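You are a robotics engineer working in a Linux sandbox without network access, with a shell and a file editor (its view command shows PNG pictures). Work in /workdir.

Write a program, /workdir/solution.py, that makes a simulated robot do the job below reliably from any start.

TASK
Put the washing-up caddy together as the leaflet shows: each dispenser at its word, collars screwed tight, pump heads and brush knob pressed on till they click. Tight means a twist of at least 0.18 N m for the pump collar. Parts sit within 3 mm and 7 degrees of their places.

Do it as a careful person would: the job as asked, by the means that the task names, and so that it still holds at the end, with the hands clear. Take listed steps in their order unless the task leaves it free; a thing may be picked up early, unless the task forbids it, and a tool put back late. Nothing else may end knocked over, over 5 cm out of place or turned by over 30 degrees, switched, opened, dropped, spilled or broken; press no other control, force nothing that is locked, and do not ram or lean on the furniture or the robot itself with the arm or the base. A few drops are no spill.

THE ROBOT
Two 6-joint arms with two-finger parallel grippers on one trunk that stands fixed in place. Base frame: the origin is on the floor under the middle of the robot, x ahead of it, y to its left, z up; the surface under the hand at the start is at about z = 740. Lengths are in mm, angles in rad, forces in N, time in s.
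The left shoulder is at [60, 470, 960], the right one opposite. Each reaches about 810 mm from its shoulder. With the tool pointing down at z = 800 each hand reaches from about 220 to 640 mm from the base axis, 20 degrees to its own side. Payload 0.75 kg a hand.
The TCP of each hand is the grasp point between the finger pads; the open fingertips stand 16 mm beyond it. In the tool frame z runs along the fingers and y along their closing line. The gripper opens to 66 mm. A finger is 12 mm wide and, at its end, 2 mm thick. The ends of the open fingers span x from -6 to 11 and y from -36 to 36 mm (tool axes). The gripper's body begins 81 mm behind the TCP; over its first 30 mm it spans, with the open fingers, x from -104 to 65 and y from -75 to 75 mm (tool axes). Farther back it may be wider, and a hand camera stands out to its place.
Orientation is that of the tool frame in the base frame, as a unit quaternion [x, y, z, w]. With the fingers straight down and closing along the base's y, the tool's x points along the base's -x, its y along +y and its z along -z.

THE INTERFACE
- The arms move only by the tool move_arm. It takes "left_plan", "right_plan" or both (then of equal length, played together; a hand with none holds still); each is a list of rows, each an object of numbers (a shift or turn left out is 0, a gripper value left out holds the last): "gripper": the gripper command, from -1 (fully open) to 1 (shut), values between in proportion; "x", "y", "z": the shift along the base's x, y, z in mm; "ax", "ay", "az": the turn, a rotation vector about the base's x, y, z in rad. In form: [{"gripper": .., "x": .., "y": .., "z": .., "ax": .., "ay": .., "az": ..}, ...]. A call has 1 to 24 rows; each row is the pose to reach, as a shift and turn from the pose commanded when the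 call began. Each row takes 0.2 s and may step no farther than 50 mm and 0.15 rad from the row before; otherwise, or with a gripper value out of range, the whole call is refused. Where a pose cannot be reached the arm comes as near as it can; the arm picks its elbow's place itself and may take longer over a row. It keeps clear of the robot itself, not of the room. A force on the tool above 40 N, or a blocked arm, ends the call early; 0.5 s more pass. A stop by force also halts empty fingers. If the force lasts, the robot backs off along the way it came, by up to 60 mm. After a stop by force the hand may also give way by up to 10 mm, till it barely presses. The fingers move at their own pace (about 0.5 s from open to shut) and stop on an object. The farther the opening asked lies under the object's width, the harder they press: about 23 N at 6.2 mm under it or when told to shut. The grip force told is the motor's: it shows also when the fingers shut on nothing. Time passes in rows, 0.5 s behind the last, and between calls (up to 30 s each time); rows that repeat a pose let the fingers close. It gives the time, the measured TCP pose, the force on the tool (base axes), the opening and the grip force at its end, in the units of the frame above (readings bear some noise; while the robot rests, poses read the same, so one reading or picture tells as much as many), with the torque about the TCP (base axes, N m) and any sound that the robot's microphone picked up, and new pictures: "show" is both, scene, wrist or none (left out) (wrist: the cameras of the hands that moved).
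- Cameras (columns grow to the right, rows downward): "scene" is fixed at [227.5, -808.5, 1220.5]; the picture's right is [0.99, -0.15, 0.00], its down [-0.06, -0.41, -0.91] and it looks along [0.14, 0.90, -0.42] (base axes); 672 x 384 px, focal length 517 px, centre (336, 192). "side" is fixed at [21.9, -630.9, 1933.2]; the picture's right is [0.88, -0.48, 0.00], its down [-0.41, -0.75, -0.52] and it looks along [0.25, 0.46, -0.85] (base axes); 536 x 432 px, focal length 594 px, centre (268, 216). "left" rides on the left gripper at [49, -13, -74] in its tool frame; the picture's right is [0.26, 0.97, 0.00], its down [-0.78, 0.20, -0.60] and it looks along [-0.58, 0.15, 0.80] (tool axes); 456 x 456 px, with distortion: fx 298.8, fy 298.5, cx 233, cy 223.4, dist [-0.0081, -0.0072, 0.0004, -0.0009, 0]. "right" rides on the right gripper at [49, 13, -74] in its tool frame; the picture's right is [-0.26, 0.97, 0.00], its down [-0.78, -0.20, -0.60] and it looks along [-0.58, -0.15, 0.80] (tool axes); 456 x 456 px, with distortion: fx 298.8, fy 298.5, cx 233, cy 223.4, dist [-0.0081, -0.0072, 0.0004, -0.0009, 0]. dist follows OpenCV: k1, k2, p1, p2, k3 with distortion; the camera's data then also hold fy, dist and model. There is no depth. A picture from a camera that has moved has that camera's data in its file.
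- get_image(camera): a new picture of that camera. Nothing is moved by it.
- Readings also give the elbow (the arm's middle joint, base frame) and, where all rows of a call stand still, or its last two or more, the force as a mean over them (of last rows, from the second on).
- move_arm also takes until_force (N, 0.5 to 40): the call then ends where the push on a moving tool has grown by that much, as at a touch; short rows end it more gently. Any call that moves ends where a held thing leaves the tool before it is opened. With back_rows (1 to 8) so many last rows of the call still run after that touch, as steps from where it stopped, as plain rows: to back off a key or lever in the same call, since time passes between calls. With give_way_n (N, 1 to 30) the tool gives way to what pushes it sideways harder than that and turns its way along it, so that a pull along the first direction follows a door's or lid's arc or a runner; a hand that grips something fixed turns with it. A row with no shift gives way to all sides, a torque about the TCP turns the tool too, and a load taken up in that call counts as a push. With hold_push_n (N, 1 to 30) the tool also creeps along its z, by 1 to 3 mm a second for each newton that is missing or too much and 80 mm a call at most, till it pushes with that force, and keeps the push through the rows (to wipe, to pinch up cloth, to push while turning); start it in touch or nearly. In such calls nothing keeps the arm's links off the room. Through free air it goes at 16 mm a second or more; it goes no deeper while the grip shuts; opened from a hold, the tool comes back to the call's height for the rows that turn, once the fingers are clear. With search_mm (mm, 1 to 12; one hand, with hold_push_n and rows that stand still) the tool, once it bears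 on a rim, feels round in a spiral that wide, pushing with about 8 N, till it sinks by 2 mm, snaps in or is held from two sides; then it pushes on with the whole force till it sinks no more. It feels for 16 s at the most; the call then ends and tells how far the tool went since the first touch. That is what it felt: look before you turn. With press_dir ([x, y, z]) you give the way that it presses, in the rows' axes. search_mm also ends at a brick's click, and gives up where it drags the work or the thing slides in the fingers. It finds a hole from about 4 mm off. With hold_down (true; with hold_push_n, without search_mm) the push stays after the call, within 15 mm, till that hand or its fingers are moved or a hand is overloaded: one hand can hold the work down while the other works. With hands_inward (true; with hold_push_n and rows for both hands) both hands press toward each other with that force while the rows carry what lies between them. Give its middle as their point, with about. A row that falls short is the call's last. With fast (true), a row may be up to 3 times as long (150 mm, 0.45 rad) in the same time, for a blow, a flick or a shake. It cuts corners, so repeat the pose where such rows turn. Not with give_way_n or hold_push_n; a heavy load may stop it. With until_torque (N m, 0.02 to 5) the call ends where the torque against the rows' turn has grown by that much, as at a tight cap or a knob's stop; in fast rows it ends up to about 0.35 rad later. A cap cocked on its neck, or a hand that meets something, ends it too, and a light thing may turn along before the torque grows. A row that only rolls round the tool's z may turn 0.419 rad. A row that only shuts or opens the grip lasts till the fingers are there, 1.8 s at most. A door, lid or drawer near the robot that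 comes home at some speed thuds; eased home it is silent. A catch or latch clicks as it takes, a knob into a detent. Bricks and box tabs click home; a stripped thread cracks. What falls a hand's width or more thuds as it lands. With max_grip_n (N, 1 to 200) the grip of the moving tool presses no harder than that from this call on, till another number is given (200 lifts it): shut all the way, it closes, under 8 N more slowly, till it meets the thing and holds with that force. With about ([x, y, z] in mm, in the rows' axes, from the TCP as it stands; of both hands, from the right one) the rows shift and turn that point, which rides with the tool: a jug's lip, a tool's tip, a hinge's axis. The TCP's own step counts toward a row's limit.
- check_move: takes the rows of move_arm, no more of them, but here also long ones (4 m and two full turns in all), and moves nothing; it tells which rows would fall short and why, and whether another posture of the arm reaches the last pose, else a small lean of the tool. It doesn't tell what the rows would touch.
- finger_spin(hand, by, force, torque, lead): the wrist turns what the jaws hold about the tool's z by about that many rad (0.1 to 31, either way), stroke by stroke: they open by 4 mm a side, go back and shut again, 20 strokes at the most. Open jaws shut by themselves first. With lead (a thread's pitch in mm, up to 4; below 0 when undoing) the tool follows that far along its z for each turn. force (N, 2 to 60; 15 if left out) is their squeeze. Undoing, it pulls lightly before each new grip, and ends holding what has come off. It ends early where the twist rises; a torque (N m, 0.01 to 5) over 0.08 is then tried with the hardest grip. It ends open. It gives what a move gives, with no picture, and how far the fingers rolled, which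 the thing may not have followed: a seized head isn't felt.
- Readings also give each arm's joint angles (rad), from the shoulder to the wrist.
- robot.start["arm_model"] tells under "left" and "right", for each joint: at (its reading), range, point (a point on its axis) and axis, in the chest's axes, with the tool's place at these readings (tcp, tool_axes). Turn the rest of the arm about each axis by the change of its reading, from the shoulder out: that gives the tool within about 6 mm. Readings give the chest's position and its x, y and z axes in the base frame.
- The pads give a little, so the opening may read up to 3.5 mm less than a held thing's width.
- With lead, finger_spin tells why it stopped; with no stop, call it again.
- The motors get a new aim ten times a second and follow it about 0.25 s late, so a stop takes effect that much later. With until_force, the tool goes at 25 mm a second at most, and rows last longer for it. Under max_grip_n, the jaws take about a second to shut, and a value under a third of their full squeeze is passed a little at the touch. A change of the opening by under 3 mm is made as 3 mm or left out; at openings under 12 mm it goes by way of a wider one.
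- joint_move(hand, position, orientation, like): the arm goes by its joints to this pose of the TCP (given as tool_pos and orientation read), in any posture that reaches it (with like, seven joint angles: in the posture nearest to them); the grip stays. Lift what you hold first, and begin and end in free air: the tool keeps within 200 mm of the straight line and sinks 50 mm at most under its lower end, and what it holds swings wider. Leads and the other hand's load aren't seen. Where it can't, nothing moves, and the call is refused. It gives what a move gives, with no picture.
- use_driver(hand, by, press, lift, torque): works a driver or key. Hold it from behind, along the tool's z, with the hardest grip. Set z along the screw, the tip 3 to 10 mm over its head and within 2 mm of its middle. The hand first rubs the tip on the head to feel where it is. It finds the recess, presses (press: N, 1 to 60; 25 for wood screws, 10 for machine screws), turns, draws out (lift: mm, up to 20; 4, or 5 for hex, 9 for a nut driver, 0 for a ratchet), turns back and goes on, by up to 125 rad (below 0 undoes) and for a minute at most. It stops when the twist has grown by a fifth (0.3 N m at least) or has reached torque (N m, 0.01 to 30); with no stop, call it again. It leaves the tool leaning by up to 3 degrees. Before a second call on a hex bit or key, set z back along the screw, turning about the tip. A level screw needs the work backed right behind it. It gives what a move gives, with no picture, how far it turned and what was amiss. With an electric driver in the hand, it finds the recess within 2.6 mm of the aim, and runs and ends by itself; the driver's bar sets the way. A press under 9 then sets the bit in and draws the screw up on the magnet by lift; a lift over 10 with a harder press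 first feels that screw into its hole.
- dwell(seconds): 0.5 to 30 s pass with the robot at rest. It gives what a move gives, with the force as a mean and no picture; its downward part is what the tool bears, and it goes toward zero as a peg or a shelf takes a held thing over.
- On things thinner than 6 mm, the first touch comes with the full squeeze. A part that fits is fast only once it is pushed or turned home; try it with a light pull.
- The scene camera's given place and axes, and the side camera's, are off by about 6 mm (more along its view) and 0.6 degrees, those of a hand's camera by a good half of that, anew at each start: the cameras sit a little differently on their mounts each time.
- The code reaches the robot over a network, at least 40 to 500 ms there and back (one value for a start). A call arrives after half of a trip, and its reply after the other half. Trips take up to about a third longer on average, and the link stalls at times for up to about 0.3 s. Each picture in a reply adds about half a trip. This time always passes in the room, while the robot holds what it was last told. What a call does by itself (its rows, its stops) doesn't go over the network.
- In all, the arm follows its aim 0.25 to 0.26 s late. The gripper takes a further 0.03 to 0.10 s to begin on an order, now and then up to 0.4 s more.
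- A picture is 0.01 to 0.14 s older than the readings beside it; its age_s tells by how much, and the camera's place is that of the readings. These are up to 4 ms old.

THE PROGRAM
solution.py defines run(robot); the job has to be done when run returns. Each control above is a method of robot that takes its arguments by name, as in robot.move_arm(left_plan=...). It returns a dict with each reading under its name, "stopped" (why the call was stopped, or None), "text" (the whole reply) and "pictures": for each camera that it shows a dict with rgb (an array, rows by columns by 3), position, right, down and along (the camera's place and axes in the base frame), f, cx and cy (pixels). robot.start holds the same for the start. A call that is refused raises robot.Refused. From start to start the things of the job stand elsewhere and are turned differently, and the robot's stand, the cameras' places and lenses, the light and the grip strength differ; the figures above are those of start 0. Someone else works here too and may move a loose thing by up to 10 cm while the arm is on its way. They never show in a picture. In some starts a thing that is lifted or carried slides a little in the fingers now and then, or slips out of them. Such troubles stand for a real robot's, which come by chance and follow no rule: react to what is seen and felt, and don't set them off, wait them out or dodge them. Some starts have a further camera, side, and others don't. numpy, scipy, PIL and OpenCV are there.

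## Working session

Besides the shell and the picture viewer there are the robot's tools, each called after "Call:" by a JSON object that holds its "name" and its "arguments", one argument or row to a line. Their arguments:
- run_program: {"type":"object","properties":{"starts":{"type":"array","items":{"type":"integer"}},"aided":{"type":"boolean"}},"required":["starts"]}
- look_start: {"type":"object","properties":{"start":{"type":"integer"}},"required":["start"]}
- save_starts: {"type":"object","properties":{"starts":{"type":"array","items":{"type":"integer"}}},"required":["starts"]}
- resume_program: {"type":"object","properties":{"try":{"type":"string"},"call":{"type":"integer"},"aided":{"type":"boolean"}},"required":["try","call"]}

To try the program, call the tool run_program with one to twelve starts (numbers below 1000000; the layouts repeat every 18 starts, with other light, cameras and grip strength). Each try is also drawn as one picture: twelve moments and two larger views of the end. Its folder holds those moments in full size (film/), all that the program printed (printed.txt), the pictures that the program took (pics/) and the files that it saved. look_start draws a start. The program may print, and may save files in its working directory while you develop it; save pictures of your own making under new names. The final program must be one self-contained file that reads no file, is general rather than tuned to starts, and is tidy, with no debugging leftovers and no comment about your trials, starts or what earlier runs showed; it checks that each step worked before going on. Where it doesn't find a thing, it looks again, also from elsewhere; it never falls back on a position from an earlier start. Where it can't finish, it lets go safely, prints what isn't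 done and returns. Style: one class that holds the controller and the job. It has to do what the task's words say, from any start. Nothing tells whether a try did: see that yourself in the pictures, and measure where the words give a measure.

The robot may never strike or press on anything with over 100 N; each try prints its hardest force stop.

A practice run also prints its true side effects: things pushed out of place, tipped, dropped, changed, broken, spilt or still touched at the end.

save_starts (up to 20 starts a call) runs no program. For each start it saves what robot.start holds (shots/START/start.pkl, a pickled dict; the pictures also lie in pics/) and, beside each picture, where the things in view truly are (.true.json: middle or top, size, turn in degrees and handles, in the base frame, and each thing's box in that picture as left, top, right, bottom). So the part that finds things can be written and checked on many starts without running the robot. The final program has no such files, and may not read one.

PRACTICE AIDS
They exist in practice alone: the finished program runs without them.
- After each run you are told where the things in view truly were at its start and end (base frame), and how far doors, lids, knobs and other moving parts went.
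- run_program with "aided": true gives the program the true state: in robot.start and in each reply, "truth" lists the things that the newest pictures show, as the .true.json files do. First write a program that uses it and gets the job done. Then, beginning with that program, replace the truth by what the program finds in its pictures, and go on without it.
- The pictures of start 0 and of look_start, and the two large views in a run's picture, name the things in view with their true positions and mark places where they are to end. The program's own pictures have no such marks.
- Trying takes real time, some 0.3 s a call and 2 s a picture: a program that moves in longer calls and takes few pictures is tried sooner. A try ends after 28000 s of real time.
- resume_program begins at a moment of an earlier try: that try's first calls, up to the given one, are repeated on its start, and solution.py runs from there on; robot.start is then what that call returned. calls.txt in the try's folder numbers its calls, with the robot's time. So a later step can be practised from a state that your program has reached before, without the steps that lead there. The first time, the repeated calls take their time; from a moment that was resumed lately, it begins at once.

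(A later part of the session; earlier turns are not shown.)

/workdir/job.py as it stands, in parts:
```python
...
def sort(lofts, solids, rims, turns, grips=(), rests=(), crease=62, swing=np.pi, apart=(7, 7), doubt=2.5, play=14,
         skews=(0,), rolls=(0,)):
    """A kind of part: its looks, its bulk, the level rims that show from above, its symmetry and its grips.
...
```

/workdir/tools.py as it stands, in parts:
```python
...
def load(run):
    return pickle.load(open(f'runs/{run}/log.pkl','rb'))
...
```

```bash
cd /workdir && cat src/d_sense.py
```

```text
# ---------------------------------------------------------------- the controller and the job

STATES = 6 * 25
LEARNING = 0.3
SURVEY = [(400, 100, 950, -0.8), (400, 200, 950, -1.8), (300, 150, 1000, 0), (450, 220, 960, -0.2),
          (430, 260, 960, 0.7), (320, 330, 1000, 0), (350, 200, 970, 1.7)]
TILES = np.array([(x, y) for x in (300, 470, 640) for y in range(-360, 361, 180)])
WOBBLE = np.repeat([0.6, 0.003], 3)
PLAY = np.array([0.5, 0.5, 0.3, 0.01, 0.01, 0.02])
MEETINGS = np.array([pose([x, 0, z]) @ spin(1, -swing) for x in (330, 410) for z in (1020, 1100, 1180, 1260)
                     for swing in np.arange(12) * np.pi / 6])
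PITCH, SNUG_AT, TIGHT_AT = 2.5, -9.9, -10.8
FIRM = np.array([0.19, 0.3, 0.4])


class Mishap(Exception):
    """Something did not go as planned; the step has to be taken anew."""


class Missing(Mishap):
    """A part is not where it was believed to be."""

    def __init__(self, part):
        super().__init__(f"the {part.name} is not where it was")
        self.part = part


class Gone(Mishap):
    """A part is not to be found at all."""


class Node:
    """Something whose pose the filter holds, relative to a parent or to the room."""

    def __init__(self, slot, frame, parent=None, **more):
        self.slot, self.frame, self.parent = slot, frame, parent
        self.hand = self.rest = None
        vars(self).update(more)


class CaddyJob:
    def __init__(self, robot):
        self.robot, self.reading = robot, robot.start
        self.random = np.random.default_rng(0)
        self.spread, self.nodes = np.zeros((STATES, STATES)), []
        self.parts = {name: self.add_node(np.eye(4), name=name, kind=KINDS[kind], tint=np.array(tint),
                                          found=False, upset=False, clicked=False)
                      for name, (kind, *tint) in PARTS.items()}
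        self.arms, self.tools, self.cameras = {}, {}, {}
        for hand in HANDS:
            stand = self.add_node(np.eye(4))
            self.loosen(stand, [9, 4, 3, 0.008, 0.008, 0.003], inverse(pose(SHOULDER[hand])))
            joints = read_joints(hand, robot.start)
            arm = self.add_node(None, stand, hand=hand, offsets=np.zeros(6), joints=joints,
                                aim=joints - sag(hand, joints), opening=66.0)
            self.loosen(arm, [0.013, 0.013, 0.013, 0.045, 0.045, 0.045])
            picture = robot.start["pictures"][hand]
            camera = np.eye(4)
            camera[:3] = np.c_[picture["right"], picture["down"], picture["along"], picture["position"]]
            mount = twist(untwist(inverse(forward(hand, joints)) @ camera))
            self.arms[hand], self.tools[hand] = arm, self.add_node(np.eye(4), arm)
            self.cameras[hand] = self.add_node(mount, self.tools[hand])
            self.loosen(self.cameras[hand], [3, 3, 7, 0.006, 0.006, 0.006])
        self.first_spread = self.spread.copy()
        self.busy = self.work_area = None
        self.parked, self.done = set(), set()

    # ------------------------------------------------------------ the filter

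    def add_node(self, frame, parent=None, **more):
        first = 6 * len(self.nodes)
        self.nodes.append(Node(slice(first, first + 6), frame, parent, **more))
        return self.nodes[-1]

    def loosen(self, node, doubts, frame=None):
        """Adds doubt to a node's pose, along its own axes or those from which it is seen in the frame."""
        root = np.diag(np.array(doubts, float))
        if frame is not None:
            root = adjoint(inverse(frame)) @ root
        self.spread[node.slot, node.slot] += root @ root.T

    def fade(self, node, rest, doubts, keep):
        """Keeps only a share of what is known of a node, which else lies within the doubts of its rest."""
        node.frame = rest @ twist(keep * untwist(inverse(rest) @ node.frame))
        self.spread[node.slot] *= keep
        self.spread[:, node.slot] *= keep
        self.loosen(node, np.multiply(doubts, np.sqrt(1 - keep ** 2)))

    def settle(self, node, frame, parent, doubts):
        """Forgets what was known of a node and puts it at this pose relative to a parent."""
        node.parent, node.rest = parent, None
        self.fade(node, frame, doubts, 0)

    def lodge(self, part, host, seat):
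        """Takes a part to rest on a host, with a little play."""
        self.settle(part, seat, host, self.play_of(part))
        part.rest, part.found = seat, True

    @staticmethod
    def play_of(part):
        return PLAY * [1, 1, 1, 1, 1, part.kind.turns < ROUND]

    def drift(self, hand, travel):
        """What the arm's model misses in one posture fades as the joints travel on."""
        self.fade(self.tools[hand], np.eye(4), WOBBLE, np.exp(-travel / 0.3))

    def locate(self, node, view=None):
        """A node's pose in the room, and how the filter's errors move it."""
        if node is None:
            return np.eye(4), np.zeros((6, STATES))
        outer, slopes = self.locate(node.parent, view)
        if node.hand:
            joints = (view.joints if view and view.hand == node.hand else node.joints) + node.offsets
            slopes[:, node.slot] = adjoint(outer) @ jacobian(node.hand, joints, np.zeros(3))
            return outer @ forward(node.hand, joints), slopes
        frame = outer @ node.frame
        if node.slot:
            slopes[:, node.slot] = adjoint(frame)
        return frame, slopes

    def place(self, node, view=None):
        if node is None:
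            return np.eye(4)
        if node.hand:
            joints = view.joints if view and view.hand == node.hand else node.joints
            return node.parent.frame @ forward(node.hand, joints + node.offsets)
        return self.place(node.parent, view) @ node.frame

    def correct(self, fit):
        """Takes a fit into the filter."""
        cross = self.spread @ fit.slopes.T
        step = cross @ fit.news
        self.spread -= cross @ fit.gain @ cross.T
        self.spread = (self.spread + self.spread.T) / 2
        for node in self.nodes:
            if node.hand:
                node.offsets = node.offsets + step[node.slot]
            else:
                node.frame = node.frame @ twist(step[node.slot])

    def belief(self):
        return self.spread.copy(), [dict(vars(node)) for node in self.nodes]

    def adopt(self, belief):
        self.spread, states = belief
        for node, state in zip(self.nodes, states):
            vars(node).update(state)

    @contextmanager
    def supposing(self):
        """Whatever the filter takes in within this block is forgotten afterwards."""
        belief = self.belief()
        try:
            yield
        finally:
            self.adopt(belief)

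    def known(self, *but):
        return [part for part in self.parts.values()
                if part not in but and all(node.found for node in self.lineage(part))]

    def lineage(self, part):
        """What a part stands on, from the table up, and the part itself."""
        return self.lineage(part.parent) + [part] if part in self.parts.values() else []

    def put_at(self, part, frame, doubt):
        """Takes a part to be loose at about this pose; if it stands on the table, it can only slide and turn."""
        tip = doubt / part.kind.shape.radius
        swing = tip * (part.kind.turns < ROUND)
        if stands(frame):
            self.settle(part, upright(frame), None, [doubt, doubt, 0.15, 0.002, 0.002, swing])
        else:
            self.settle(part, frame, None, [doubt, doubt, doubt, tip, tip, swing])
        part.found = True

    @staticmethod
    def fallen(part):
        return part.parent is None and not stands(part.frame)

    # ------------------------------------------------------------ seeing

    def fingers(self, hand, opening):
        return Node(None, np.eye(4), self.tools[hand], kind=finger_pair(round(opening, 1)))

    def sighted(self, view, nodes):
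        """The shapes of the nodes with their poses as seen from the camera."""
        back = inverse(self.place(self.cameras[view.hand], view))
        return [(node.kind.shape, back @ self.place(node, view)) for node in nodes]

    def screens(self, view, but=None):
        """What may hide something in a view."""
        fingers, other = [self.fingers(view.hand, view.opening)], OTHER[view.hand]
        if self.held(other):
            fingers.append(self.fingers(other, self.arms[other].opening))
        return self.sighted(view, fingers + self.known(but))

    def match(self, view, node):
        """Fits a node to a view, within what the filter allows; None if it is out of sight."""
        frame, own = self.locate(node, view)
        slopes = adjoint(inverse(frame)) @ (own - self.locate(self.cameras[view.hand], view)[1])
        noise = np.repeat([0.15, 0.12 / max(node.kind.shape.radius, 30)], 3)
        fit = best_fit(view, *self.sighted(view, [node])[0], self.screens(view, node) if node.slot else [],
                       slopes @ self.spread @ slopes.T + np.diag(noise ** 2), self.random)
        if fit:
            fit.slopes = slopes
        return fit

    def register(self, view, node, least=0.4):
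        """Takes a node's fit to a view into the filter if it is good, and gives the fit."""
        fit = self.match(view, node)
        if fit and fit.quality > least:
            self.correct(fit)
        return fit

    def likeness(self, view, part):
        """How much of a part's outline is filled with its colour, judged against the table round it."""
        middle, screens = carry(self.place(part, view), part.kind.shape.middle), self.screens(view)
        around = lathe([(part.kind.shape.radius + gap, TABLE) for gap in (10, 30, 50, 80)]) + [*middle[:2], 0]
        table = showing(view, carry(inverse(self.place(self.cameras[view.hand], view)), around.reshape(-1, 3)), screens)
        found = showing(view, facing_points(*self.sighted(view, [part])[0], self.random), screens)
        if len(table) < 10 or len(found) < 5:
            return 0.3
        warmth = table[:, 0] - table[:, 2]
        tints = found - np.median(table[warmth <= np.median(warmth)], 0)
        tints = tints @ np.array([[0, 1, 0], [1, -1, 0], [0, -1, 1]]).T
        slack = [0.35, 0.06, 0.08] + np.array([0, 0.35, 0.35]) * abs(part.tint)
        return np.mean(np.exp(-0.5 * (((tints - part.tint) / slack) ** 2).sum(1)))

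    def review(self, views, parts):
        """Takes in what earlier views show of these parts."""
        for view in views:
            self.drift(view.hand, np.inf)
            for part in parts:
                self.register(view, part)

    def judge(self, part, frame, views, doubt):
        """How well the views bear out that a part is at about this pose, how much it explains, and its pose by them."""
        with self.supposing():
            self.put_at(part, frame, doubt)
            self.review(views, [part])
            fits = [(self.match(view, part), view) for view in views]
            fits = [(fit.quality * self.likeness(view, part) ** 0.5, fit.count) for fit, view in fits if fit]
            qualities, counts = np.reshape(fits, (-1, 2)).T
            weights = np.minimum(counts / part.kind.shape.radius, 2)
            return Record(score=qualities @ weights / (0.3 + weights.sum()), merit=(qualities - 0.2) @ counts,
                          frame=part.frame, middle=carry(part.frame, part.kind.shape.middle))

    def accept(self, part, trials, views, doubt):
        """Takes a part to be where the best of the trials has it, if that is good enough."""
        best = max(trials, key=lambda trial: trial.score, default=Record(score=0))
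        self.note(part.name, round(float(best.score), 2))
        if best.score > 0.3:
            self.put_at(part, best.frame, doubt)
            self.review(views, [part])
        return best.score > 0.3

    def planes(self, views, blur):
        """The edges of the views on a level plane, as a function of its height."""
        sights = [(view, self.place(self.cameras[view.hand], view),
                   free_mask(view, self.screens(view)[:1])) for view in views]
        return lru_cache(None)(lambda height: plan_view(sights, height, blur))

    def vacant(self, part):
        """The cells of the table at which a part could stand."""
        cells = np.dstack([FLOOR, np.full(FLOOR.shape[:2], TABLE + 5)])
        least = min(part.kind.solids[0, 3:5].min() - 3, 20)
        free = np.ones(FLOOR.shape[:2], bool)
        for other in self.known(part):
            if other.parent is None:
                free &= gaps(other.kind.solids[:1], carry(inverse(other.frame), cells)) > least
        return free

    def find(self, part, views, planes, area=True):
        """Searches the views for a part that stands on the table, and tells whether it is there."""
        trials = []
        for frame in rim_matches(part.kind, planes, area & self.vacant(part), 20):
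            trials.append(self.judge(part, frame, views, part.kind.doubt))
            if len(trials) > 1 and max(trial.score for trial in trials) > 0.42:
                break
        return self.accept(part, trials, views, 2)

    def find_base(self, views):
        """Finds the base while the arms' errors are still unknown, from the views toward the middle."""
        base, everywhere = self.parts["base"], np.ones(FLOOR.shape[:2], bool)
        trials = [self.judge(base, frame, [view] + [other for other in views[:4] if other is not view], 15)
                  for view in views[:2] for frame in rim_matches(base.kind, self.planes([view], 2.5), everywhere, 2)]
        return self.accept(base, trials, views, 15)

    def calibrate(self, views, share):
        """Takes in the survey anew, from the present estimates and with this share of the first doubt."""
        self.spread = share ** 2 * self.first_spread
        for part in self.known():
            self.put_at(part, part.frame, 2)
        for hand in HANDS:
            own = [view for view in views if view.hand == hand]
            for view in [silhouette(own)] + own[:3]:
                self.register(view, self.fingers(hand, view.opening), 0.5)
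        self.review(views, self.known())

    def take_stock(self, views):
        """Finds the things that are still missing, and tells whether none is left."""
        base, pumps = self.parts["base"], [self.parts[name] for name in HOLES]
        if not base.found:
            self.calibrate(views, 1)
            if not self.find_base(views):
                return False
            self.calibrate(views, 0.3)
        behind = (FLOOR[..., 0] > base.frame[0, 3] + 60) & (abs(FLOOR[..., 1]) < 200)
        for _ in range(2):
            planes = self.planes(views, 1.2)
            missing = [part for part in self.parts.values() if not part.found and part not in pumps]
            found = [self.find(part, views, planes, behind if part.name == "leaflet" else True) for part in missing]
            self.calibrate(views, 0.2)
            if all(found):
                break
        else:
            return False
        for hole in HOLES.values():
            self.lodge(self.parts[hole.part], self.parts[hole.host], hole.seat)
        self.review(views, pumps)
        self.outline_work_area()
        return True

    def outline_work_area(self):
        middles = [part.frame[:2, 3] for part in self.known(self.parts["leaflet"]) if part.parent is None]
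        self.work_area = cv2.convexHull(np.array(middles, np.float32))

    def note(self, *words):
        pass
```

```bash
cd /workdir && cat src/e_move.py; cat dev.py xc.py x4.py build.sh sub.py
```

```text
    # ------------------------------------------------------------ moving

    def take(self, reading):
        self.reading = reading
        for hand, arm in self.arms.items():
            load = self.held(hand)
            if load and STEP_OF[load.name].finish == "press":
                load.clicked |= any(sound in str(reading.get("heard")) for sound in ("snap", "click"))
            joints = read_joints(hand, reading)
            self.drift(hand, length(joints - arm.joints))
            arm.joints, arm.opening = joints, reading[hand + "_grip_width"]

    def send(self, hand, aims, opening=None, **options):
        """Plays one row for each aim of the joints."""
        arm = self.arms[hand]
        start, frames = forward(hand, arm.aim), forward(hand, np.array(aims))
        turns = Rotation.from_matrix(frames[:, :3, :3] @ start[:3, :3].T).as_rotvec()
        rows = [dict(zip(("x", "y", "z", "ax", "ay", "az"), map(float, row)))
                for row in np.c_[frames[:, :3, 3] - start[:3, 3], turns]]
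        if opening is not None:
            rows[0]["gripper"] = float(np.clip(1 - opening / 33, -1, 1))
        try:
            self.take(self.robot.move_arm(**{hand + "_plan": rows}, **options))
        except self.robot.Refused as refusal:
            raise Mishap(f"a move was refused: {refusal}") from refusal
        arm.aim = aims[-1]
        if self.reading["stopped"]:
            arm.aim = arm.joints - sag(hand, arm.joints)
            raise Mishap(self.reading["stopped"])
        if self.lost(hand):
            raise Mishap(f"the {self.held(hand).name} has slipped out")

    def lost(self, hand):
        return self.held(hand) and self.arms[hand].opening < max(self.held(hand).width - 4.5, 0.5)

    def play(self, hand, aims, pace, opening=None):
        """Runs through aims of the joints at so many mm a row, easing in and out."""
        aims = np.array([self.arms[hand].aim, *aims])
        frames = forward(hand, aims)
        turns = Rotation.from_matrix(frames[1:, :3, :3] @ frames[:-1, :3, :3].swapaxes(1, 2)).magnitude()
        steps = np.maximum(length(np.diff(frames[:, :3, 3], axis=0)) / pace, turns / min(0.135, pace / 80))
        passed = np.r_[0, np.cumsum(steps)]
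        ticks = np.arange(int(passed[-1]) + 3) + 0.5
        marks = np.cumsum(np.minimum(1, np.minimum(ticks / 1.5, ticks[::-1] / 2.5)))
        rows = np.array([np.interp(marks * passed[-1] / marks[-1], passed, column) for column in aims.T]).T
        for rows in np.array_split(rows, int(np.ceil(len(rows) / 22))):
            self.send(hand, rows, opening)

    def follow(self, hand, postures, pace=45, opening=None, free=True):
        """Runs through postures, leading each joint by as much as weight and friction hold it back."""
        arm, aims = self.arms[hand], []
        lead = arm.aim + sag(hand, arm.joints) - arm.joints
        for here, there in zip([arm.joints, *postures], postures):
            way = np.linspace(here, there, int(abs(there - here).max() / 0.05) + 2)
            moving = abs(there - here) > 2e-4
            lead = np.where(moving, FRICTION * np.sign(there - here), 0.3 * np.clip(lead, -FRICTION, FRICTION))
            aims += list(way - sag(hand, way) + lead)
        self.play(hand, aims, pace, opening)
        if free:
            arm.aim = arm.aim + LEARNING * np.clip(arm.joints - postures[-1], -0.03, 0.03)

    def postures(self, hand, frames):
        """The joint readings at which the tool truly has these poses; NaN where it cannot."""
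        arm = self.arms[hand]
        joints = backward(hand, inverse(arm.parent.frame) @ frames @ inverse(self.tools[hand].frame)) - arm.offsets
        return np.where(((joints > JOINT_LOW) & (joints < JOINT_HIGH)).all(-1, keepdims=True), joints, np.nan)

    def posture(self, hand, frame):
        """The joint readings for a pose, with the tool leaning as little as it must to get there."""
        tip = frame[:3, 3]
        leans = np.arange(0, 0.7, 0.004)[:, None] * unit(np.cross(frame[:3, 2], tip - SHOULDER[hand]))
        joints = self.postures(hand, pose(tip, leans) @ pose(-tip) @ frame)
        joints = joints[~np.isnan(joints[:, 0])]
        if not len(joints):
            raise Mishap("out of reach")
        return joints[0]

    def line(self, hand, start, end):
        """The postures along the straight way between two poses of the tool."""
        step = untwist(inverse(start) @ end)
        shares = np.linspace(0, 1, int(length(step[:3]) / 25) + 2)
        return [self.posture(hand, start @ twist(share * step)) for share in shares]

    def glide(self, hand, frame, pace=25, free=True):
        self.follow(hand, self.line(hand, self.place(self.tools[hand]), frame)[1:], pace, free=free)

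    def miss(self, hand, frame, point):
        """The shift of a point on the tool and the turn that are lacking to a pose, and how the joints make them."""
        arm, here = self.arms[hand], self.place(self.tools[hand])
        slopes = jacobian(hand, arm.joints + arm.offsets, carry(inverse(arm.parent.frame) @ here, point))
        return np.r_[carry(frame, point) - carry(here, point), untwist(frame @ inverse(here))[3:]], slopes

    def home_in(self, hand, frame, within=2.5):
        """Mends what a move has left between the tool and its pose, and tells whether there was need."""
        for moves in range(3):
            miss = self.miss(hand, frame, PAD)[0]
            if length(miss[:3]) < within and length(miss[3:]) < 0.025:
                return moves > 0
            self.follow(hand, [self.posture(hand, frame)], 15)
        return True

    def trim(self, hand, frame, point):
        """Sets the wrist so that the shoulder alone takes a point of the tool to its place; gives that last step.

        The wrist's joints have the least friction, and joints that are left at rest add no error.
        """
        arm = self.arms[hand]
        for remaining in range(3, -1, -1):
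            miss, slopes = self.miss(hand, frame, point)
            shoulder, *wrist = np.linalg.solve(slopes[:3, [1, 3, 4]], miss[:3])
            wrist = np.clip(wrist, -0.05, 0.05) * (np.abs(wrist) * length(slopes[:2, 3:5].T) > 0.5)
            if not (remaining and wrist.any()):
                return shoulder
            self.follow(hand, [arm.joints + np.r_[0, 0, 0, wrist, 0]], 15)

    def scrub(self, hand, frame, point):
        """Rubs a point of the tool round its place in a widening spiral, by the wrist alone."""
        miss, slopes = self.miss(hand, frame, point)
        spiral = np.r_[np.linspace(1.5, 4, 21), 2, 0] * np.exp(0.9j * np.arange(23))
        wrist = np.linalg.lstsq(slopes[:3, 3:5], np.c_[miss[:2] + spiral.view(float).reshape(-1, 2), [0] * 23].T)[0]
        self.send(hand, self.arms[hand].aim + np.pad(np.clip(wrist.T, -0.04, 0.04), ((0, 0), (3, 1))))

    def travel(self, hand, frame, opening=None, alone=True):
        """Goes up, across and down to a pose, no higher than it must; the other hand makes way first."""
        if alone:
            self.park(OTHER[hand])
        arm, here, load = self.arms[hand], self.place(self.tools[hand]), self.held(hand)
        self.busy, pace = hand, 28 if load else 45
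        self.parked.discard(hand)
        for height in np.arange(max(here[2, 3], frame[2, 3]), TABLE + 420, 20):
            up = self.line(hand, here, raised(here, height - here[2, 3]))
            down = self.line(hand, raised(frame, height - frame[2, 3]), frame)
            across = np.linspace(up[-1], down[0], int(abs(down[0] - up[-1]).max() / 0.04) + 2)
            points = self.hand_points(hand, across, max(arm.opening, opening or 0), load)
            if self.clearance(*points, load).min() > 17:
                break
        else:
            raise Mishap("no free way")
        if height > here[2, 3] + 1:
            self.follow(hand, up[1:], pace)
        self.follow(hand, down, pace, opening)

    def push(self, hand, force):
        """Bears down on what the tool touches, by so many N more."""
        arm = self.arms[hand]
        slopes = jacobian(hand, arm.joints, carry(forward(hand, arm.joints), PAD))
        self.play(hand, [arm.aim - force * slopes[2] / STIFFNESS], 6)

    def grip(self, hand, opening):
        self.send(hand, [self.arms[hand].aim], opening)

    def park(self, hand):
        if hand not in self.parked:
            self.travel(hand, pointing([480, 560 * SIDE[hand], 1040], 0), alone=False)
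            self.parked.add(hand)

    def snap(self, hand):
        """A picture from the hand's camera, taken at rest."""
        arm = self.arms[hand]
        self.send(hand, [arm.aim], show="wrist")
        return make_view(self.reading["pictures"][hand], hand, arm.joints, arm.opening)

    def tour(self, hands, shift):
        """Pictures of the whole work place, those toward the middle first."""
        views = {}
        for hand in hands:
            for index, (x, y, z, azimuth) in enumerate(SURVEY):
                self.travel(hand, pointing(np.add([x, y * SIDE[hand], z], shift), azimuth * SIDE[hand]), 66)
                views[index, hand] = self.snap(hand)
        views = [views[key] for key in sorted(views)]
        self.review(views, self.known())
        return views


import pickle, time, traceback, os, sys, zlib, base64
np.set_printoptions(suppress=True, linewidth=220, precision=2)
LOG = open("log.txt", "a", buffering=1)
DEG = np.array([1, 1, 1, 57.3, 57.3, 57.3])
def log(*w): print(*w, file=LOG)
class Proxy:
    def __init__(s, robot, n=0):
        s.robot, s.start, s.Refused, s.calls, s.n = robot, robot.start, robot.Refused, [], n
        s.keep('start', {}, robot.start)
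    def keep(s, name, kw, r):
        d = dict(r); d['call'] = (name, kw); d['wall'] = time.time(); d['cpu'] = time.process_time(); d['n'] = s.n
        d['pictures'] = {c: {k: v for k, v in p.items() if k != 'rgb'} for c, p in (r.get('pictures') or {}).items()}
        s.calls.append(d)
        extra = [l for l in r.get('text', '').split('\n') if not l.startswith(('left', 'right', 'chest', 'clock', 'stop'))]
        if extra and name != 'start' or r.get('stopped'): log('  !!', s.n, name, r.get('stopped'), extra)
    def __getattr__(s, name):
        def call(**kw):
            r = getattr(s.robot, name)(**kw); s.n += 1; s.keep(name, kw, r); return r
        return call
def dump_state(J):
    nodes = []
    for n in J.nodes:
        d = {k: v for k, v in vars(n).items() if k not in ('kind', 'parent', 'slot', 'tint')}
        d['parent'] = J.nodes.index(n.parent) if n.parent else None
        nodes.append(d)
    rest = {k: v for k, v in vars(J).items() if k in ('busy', 'parked', 'work_area', 'spread', 'done', 'memo')}
    return zlib.compress(pickle.dumps((nodes, rest, getattr(J.robot, 'n', 0))))
def load_state(J, blob):
    nodes, rest, n = pickle.loads(zlib.decompress(blob))
    for node, d in zip(J.nodes, nodes):
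        vars(node).update(d); node.parent = J.nodes[d['parent']] if d['parent'] is not None else None
    vars(J).update(rest)
    return n
class DevJob(CaddyJob):
    def note(self, *w): log(*w)
    def snap(self, hand):
        v = CaddyJob.snap(self, hand)
        os.makedirs('st', exist_ok=True); open(f'st/{self.robot.n}.pkl', 'wb').write(dump_state(self))
        log(f' snap {self.robot.n} {hand}')
        return v
    def send(self, hand, aims, opening=None, **options):
        r = CaddyJob.send(self, hand, aims, opening, **options)
        self.robot.calls[-1]['aim'] = np.array(aims[-1]); self.robot.calls[-1]['hand'] = hand
        return r
    def follow(self, hand, postures, pace=45, opening=None, free=True):
        q0 = self.arms[hand].joints
        out = CaddyJob.follow(self, hand, postures, pace, opening, free)
        q = self.arms[hand].joints
        self.robot.calls[-1]['follow'] = (q0, postures[-1], q, free)
        if VERBOSE: log(f'   f{self.robot.n} step', np.round(1000 * (postures[-1] - q0)).astype(int), 'err', np.round(1000 * (q - postures[-1]), 1), (forward(hand, q) - forward(hand, postures[-1]))[:3, 3])
        return out
    def checkpoint(self, name):
        os.makedirs('ck', exist_ok=True); open(f'ck/{self.robot.n}.pkl', 'wb').write(dump_state(self))
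        log(f'== {name} call {self.robot.n} t={self.reading["clock"]} cpu={time.process_time():.0f}')
VERBOSE = False
RESUME = None
def begin(robot):
    P = Proxy(robot)
    global RESUME
    if RESUME:
        RESUME = RESUME[min(RESUME, key=lambda c: abs(c - robot.start['clock']))]
        first = pickle.loads(zlib.decompress(base64.b64decode(RESUME[1])))
        P.start = first
        J = DevJob(P); P.n = load_state(J, base64.b64decode(RESUME[0])); J.reading = robot.start
    else:
        J = DevJob(P)
    return J
def run(robot):
    J = begin(robot)
    try:
        experiment(J)
    except Exception:
        log(traceback.format_exc()); print(traceback.format_exc()[-130:])
    pickle.dump(J.robot.calls, open('log.pkl', 'wb'))

def experiment(J):
    try:
        if not RESUME:
            J.survey(); J.checkpoint('survey')
        if not J.done:
            J.persist(J.make_room); J.checkpoint('room')
        for step in STEPS:
            if step.part not in J.done:
                J.persist(J.advance, step); J.checkpoint(step.part)
        J.persist(J.inspect); J.checkpoint('inspect')
    except Mishap as m:
        print('Gave up:', m); log('GAVE UP', m)
    J.withdraw()
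    J.report()
#!/bin/sh
# usage: build.sh out [extra...]
cd /workdir; out=$1; shift
cat src/[a-z]_*.py "$@" > $out
def sub(f,a,b):
    f='/workdir/src/'+f if '/' not in f else f
    s=open(f).read(); assert s.count(a)==1,(f,a[:70],s.count(a)); open(f,'w').write(s.replace(a,b))
def between(f,a,z,b):
    f='/workdir/src/'+f if '/' not in f else f
    s=open(f).read(); assert s.count(a)==1,(f,a,s.count(a)); i=s.index(a); j=s.index(z,i+1) if z else len(s); open(f,'w').write(s[:i]+b+s[j:])
```

```bash
cd /workdir && ls; ls v | head -50; ls runs | tail -30; grep -n "STEPS" -A22 src/b_shapes.py | head -80
```

```text
_resume.py
build.sh
dev.py
e1.py
e2.py
e3.py
e4.py
e5.py
e6.py
ed1.py
ed2.py
ed3.py
ed4.py
ed5.py
ed6.py
ed7.py
ed8.py
ed9.py
fit1.py
fit2.py
fit3.py
fit4.py
fit5.py
fit6.py
fit7.py
fit8.py
fs.py
job.py
kin.py
lay.py
lg.sh
log.txt
mk.sh
off.py
old_handicaps.pkl
pics
res.py
runs
sect.py
shots
show.py
show2.py
shp.py
solution.py
src
src_old_a
src_old_b
src_old_c
src_old_d
src_old_e
src_old_f
start0
sub.py
t1.py
t10.py
t11.py
t12.py
t13.py
t14.py
t15.py
t16.py
t17.py
t18.py
t19.py
t2.py
t20.py
t21.py
t22.py
t23.py
t24.py
t25.py
t26.py
t27.py
t28.py
t29.py
t3.py
t30.py
t31.py
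t32.py
t33.py
t4.py
t5.py
t6.py
t7.py
t8.py
t9.py
tools.py
tr.py
v
vis.py
x1.py
x2.py
x3.py
x4.py
x5.py
x6.py
xc.py
xlib.py
a.png
b.png
c.png
cam_005_start12.pkl
cam_005_start17.pkl
cam_005_start7.pkl
cam_005_start8.pkl
finger.pkl
g.txt
kin.pkl
mount.pkl
obj.pkl
p.txt
par.pkl
prof
s_010_start0.png
s_011_start1.png
s_011_start10.png
s_011_start11.png
s_011_start14.png
s_011_start16.png
s_011_start2.png
s_011_start3.png
s_011_start4.png
s_011_start5.png
s_011_start6.png
s_011_start8.png
s_011_start9.png
028_start7
029_start12
030_start20
030_start22
030_start24
030_start26
030_start27
030_start28
030_start29
030_start31
030_start32
030_start33
030_start34
030_start35
031_start1
031_start4
031_start6
031_start9
032_start36
032_start37
032_start38
032_start39
032_start40
032_start41
032_start42
032_start43
032_start44
032_start45
032_start46
032_start47
312:STEPS = [
313-    step("DISH dispenser", "base", (-108.1, 0, 10), [(21, 0)]),
314-    step("HANDS dispenser", "base", (-42.1, 0, 10), [(21, 0)]),
315-    step("first pump", "DISH dispenser", (0, 0, 108), [(98, -98), (34, -34)]),
316-    step("second pump", "HANDS dispenser", (0, 0, 108), [(98, -98), (34, -34)]),
317-    step("first collar", "first pump", (0, 0, -4.4), [(41, 8), (24, 17)], "screw"),
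318-    step("second collar", "second pump", (0, 0, -4.4), [(41, 8), (24, 17)], "screw"),
319-    step("first head", "first pump", (0, 0, 26.5), [(10.5, 0)], "press"),
320-    step("second head", "second pump", (0, 0, 26.5), [(10.5, 0)], "press"),
321-    step("grid", "base", (33.65, 0, 10), [(31, 0)]),
322-    step("pumice", "base", (14.8, 0, 16), [(50, 0), (25, 0)], "centre", 6),
323-    step("soap", "base", (52.5, 0, 16), [(50, 0), (25, 0)], "centre", 6),
324-    step("dish", "base", (105.6, 0, 10), [(8, 0)]),
325-    step("brush", "dish", (0, 0, 5), [(19, 0)]),
326-    step("knob", "brush", (0, 0, 36), [(12, 0)], "press"),
327-]
328:STEP_OF = {step.part: step for step in STEPS}
329-# The pumps cannot stand on the table; they wait in their block.
330-HOLES = {name: step(name, "pump block", (0, y, 109), [(61, -98)]) for name, y in (("first pump", 30), ("second pump", -30))}
331-
```

View /workdir/start0/pics/000_side.png

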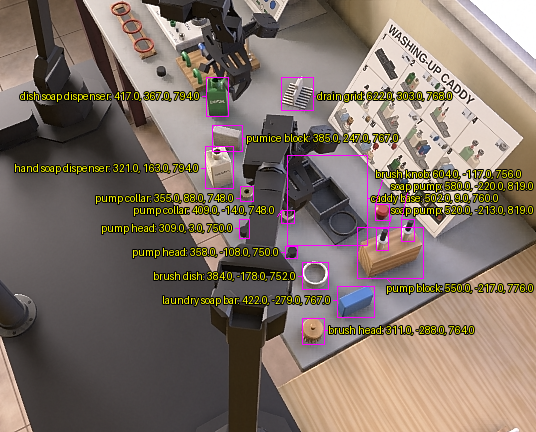

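```bash
cd /workdir && ls pics | head; ls runs | head -30; ls runs/001*/ runs/002*/ | head -40; ls runs/001*/pics | head -50; cat x1.py | head -40
```

```text
002_start10
003_start0
004_start0
004_start3
004_start7
005_start12
005_start17
005_start7
005_start8
006_start3
006_start6
007_start3
007_start6
008_start3
009_start3
010_start0
011_start1
011_start10
011_start11
011_start14
011_start16
011_start2
011_start3
011_start4
011_start5
011_start6
011_start8
011_start9
012_start0
013_start0
runs/002_start10/:
pics
def run(robot):
    P = Proxy(robot); J = CaddyJob(P)
    J.tour(np.zeros(3))
    pickle.dump(P.calls, open('log.pkl', 'wb'))ls: cannot access 'runs/001*/': No such file or directory
ls: cannot access 'runs/001*/pics': No such file or directory
```

```bash
cd /workdir && ls runs/002_start10/pics | head -60; ls runs/003_start0/pics | head -60; ls runs/032_start36 runs/032_start36/film; ls runs/032_start36/pics | wc -l; ls runs/032_start36/pics | head -40
```

```text
000_left.json
000_left.png
000_right.json
000_right.png
000_scene.json
000_scene.png
000_side.json
000_side.png
000_left.json
000_left.png
000_right.json
000_right.png
000_scene.json
000_scene.png
000_side.json
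000_side.png
001_left.json
001_left.png
002_left.json
002_left.png
003_left.json
003_left.png
005_left.json
005_left.png
006_left.json
006_left.png
007_left.json
007_left.png
010_right.json
010_right.png
011_right.json
011_right.png
012_right.json
012_right.png
014_right.json
014_right.png
015_right.json
015_right.png
016_right.json
016_right.png
runs/032_start36:
calls.txt
ck
film
film.png
log.pkl
log.txt
pics
printed.txt
solution.py
st

runs/032_start36/film:
00_0s.png
01_38s.png
02_115s.png
03_160s.png
04_229s.png
05_358s.png
06_492s.png
07_752s.png
08_881s.png
09_1036s.png
10_1277s.png
11_1476s.png
334
000_left.json
000_left.png
000_right.json
000_right.png
000_scene.json
000_scene.png
000_side.json
000_side.png
004_left.json
004_left.png
006_left.json
006_left.png
011_left.json
011_left.png
013_left.json
013_left.png
016_left.json
016_left.png
020_left.json
020_left.png
023_left.json
023_left.png
028_right.json
028_right.png
032_right.json
032_right.png
037_right.json
037_right.png
039_right.json
039_right.png
042_right.json
042_right.png
046_right.json
046_right.png
049_right.json
049_right.png
055_left.json
055_left.png
057_left.json
057_left.png
```

```bash
cd /workdir && export OMP_NUM_THREADS=1 OPENBLAS_NUM_THREADS=1 && python - <<'E'
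import cv2, glob, numpy as np
# pick the wrist pictures with most bright paper in the upper half
sc=[]
for f in glob.glob('runs/032_start3[6-9]/pics/*_left.png')+glob.glob('runs/032_start3[6-9]/pics/*_right.png')+glob.glob('runs/00[3-5]*/pics/*_left.png'):
    im=cv2.imread(f); g=im.min(2)
    sc.append(((g>190).mean(),f))
sc.sort(reverse=True); print(sc[:8])
ims=[cv2.imread(f) for _,f in sc[:6]]
cv2.imwrite('v/a.png',np.vstack([np.hstack(ims[:3]),np.hstack(ims[3:])]))
E
```

```text
[(np.float64(0.4208506463527239), 'runs/032_start37/pics/608_right.png'), (np.float64(0.38734514465989534), 'runs/032_start36/pics/445_left.png'), (np.float64(0.3747066405047707), 'runs/004_start3/pics/000_left.png'), (np.float64(0.3424996152662358), 'runs/032_start37/pics/610_right.png'), (np.float64(0.3361899815327793), 'runs/032_start37/pics/694_left.png'), (np.float64(0.3293369113573407), 'runs/032_start36/pics/666_right.png'), (np.float64(0.312264350569406), 'runs/032_start36/pics/670_right.png'), (np.float64(0.305675784856879), 'runs/032_start37/pics/029_right.png')]
```

View /workdir/v/a.png

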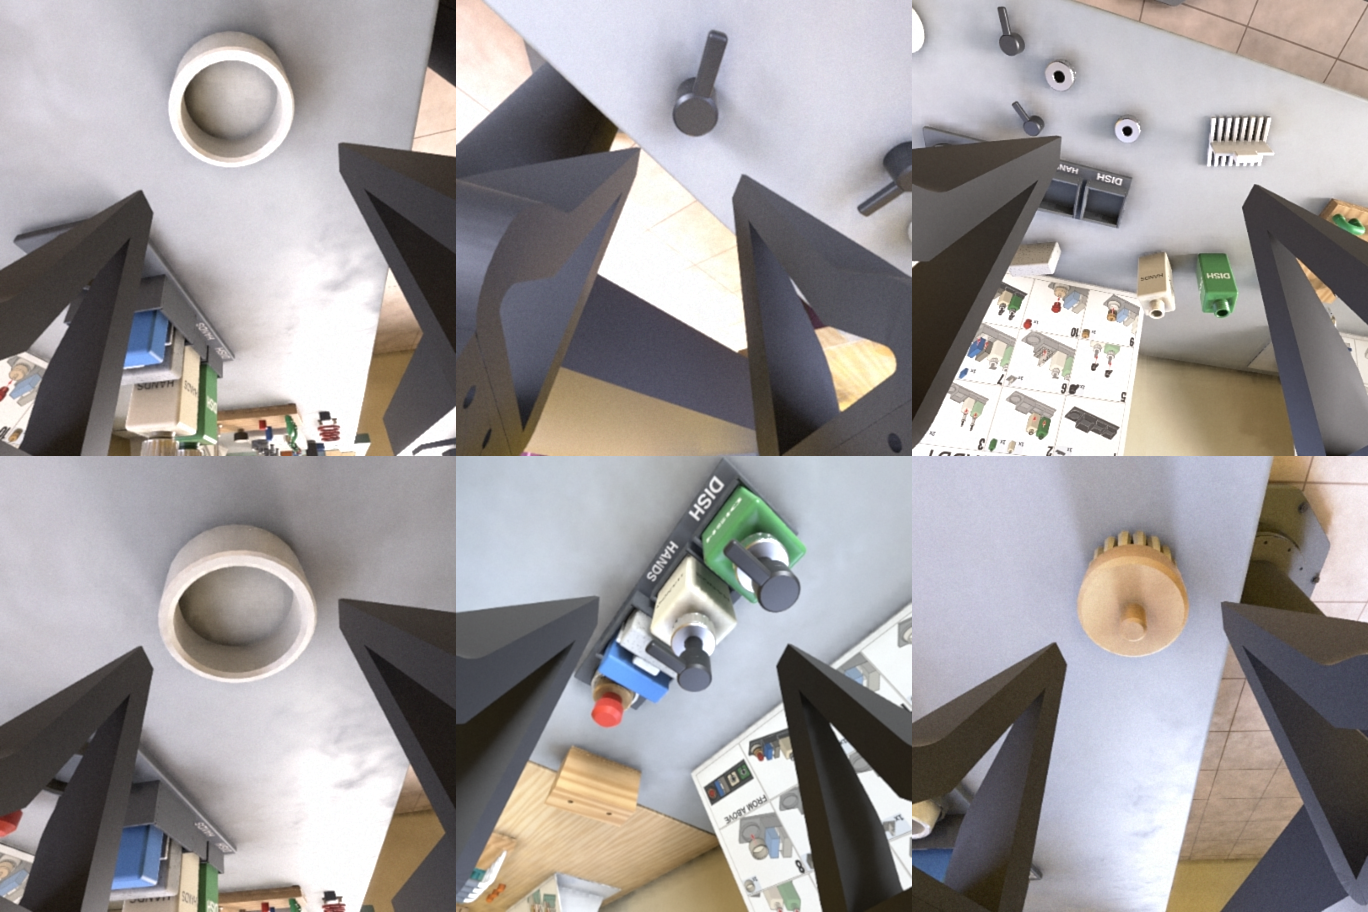

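View /workdir/start0/pics/000_scene.png

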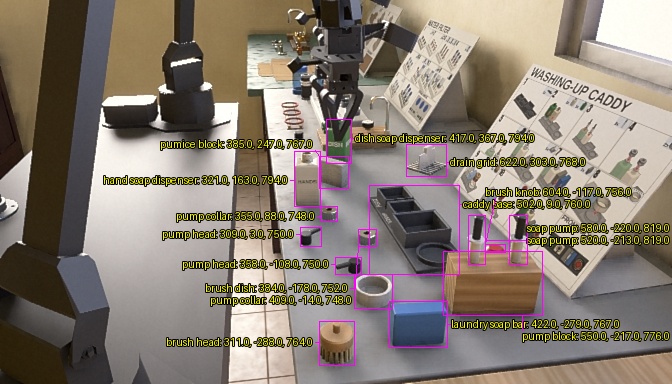

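```bash
cd /workdir && ls shots | tr '\n' ' '; ls shots/0 shots/0/pics; python - <<'E'
import json,glob
d=json.load(open(glob.glob('shots/2/pics/*side.true.json')[0] if glob.glob('shots/2/pics/*side.true.json') else glob.glob('shots/2/pics/*scene.true.json')[0]))
print(str(d)[:900])
E
```

```text
0 1 10 11 12 13 14 15 16 17 2 3 4 5 6 7 8 9 shots/0:
pics
start.pkl

shots/0/pics:
000_left.json
000_left.png
000_left.true.json
000_right.json
000_right.png
000_right.true.json
000_scene.json
000_scene.png
000_scene.true.json
000_side.json
000_side.png
000_side.true.json
{'time_s': 0.0, 'things': [{'name': 'caddy base', 'centre': [550.0, 278.0, 760.0], 'size': [280.0, 92.0, 40.0], 'yaw': 89.0, 'tilt': 0, 'foot_top_z': [740.0, 780.0], 'box': [365, 190, 475, 283]}, {'name': 'dish soap dispenser', 'centre': [451.0, 337.0, 794.0], 'size': [50.0, 50.0, 108.0], 'yaw': -103.0, 'tilt': 0, 'foot_top_z': [740.0, 848.0], 'box': [386, 159, 425, 206]}, {'name': 'soap pump', 'centre': [455.0, -170.0, 819.0], 'size': [23.0, 23.0, 135.0], 'yaw': -97.0, 'tilt': 0, 'foot_top_z': [751.0, 886.0], 'box': [228, 290, 242, 318]}, {'name': 'hand soap dispenser', 'centre': [401.0, 238.0, 794.0], 'size': [50.0, 50.0, 108.0], 'yaw': -108.0, 'tilt': 0, 'foot_top_z': [740.0, 848.0], 'box': [343, 169, 378, 217]}, {'name': 'soap pump', 'centre': [514.0, -178.0, 819.0], 'size': [23.0, 23.0, 135.0], 'yaw': -97.0, 'tilt': 0, 'foot_top_z': [751.0, 886.0], 'box': [248, 317, 263, 345]}, {'na
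```

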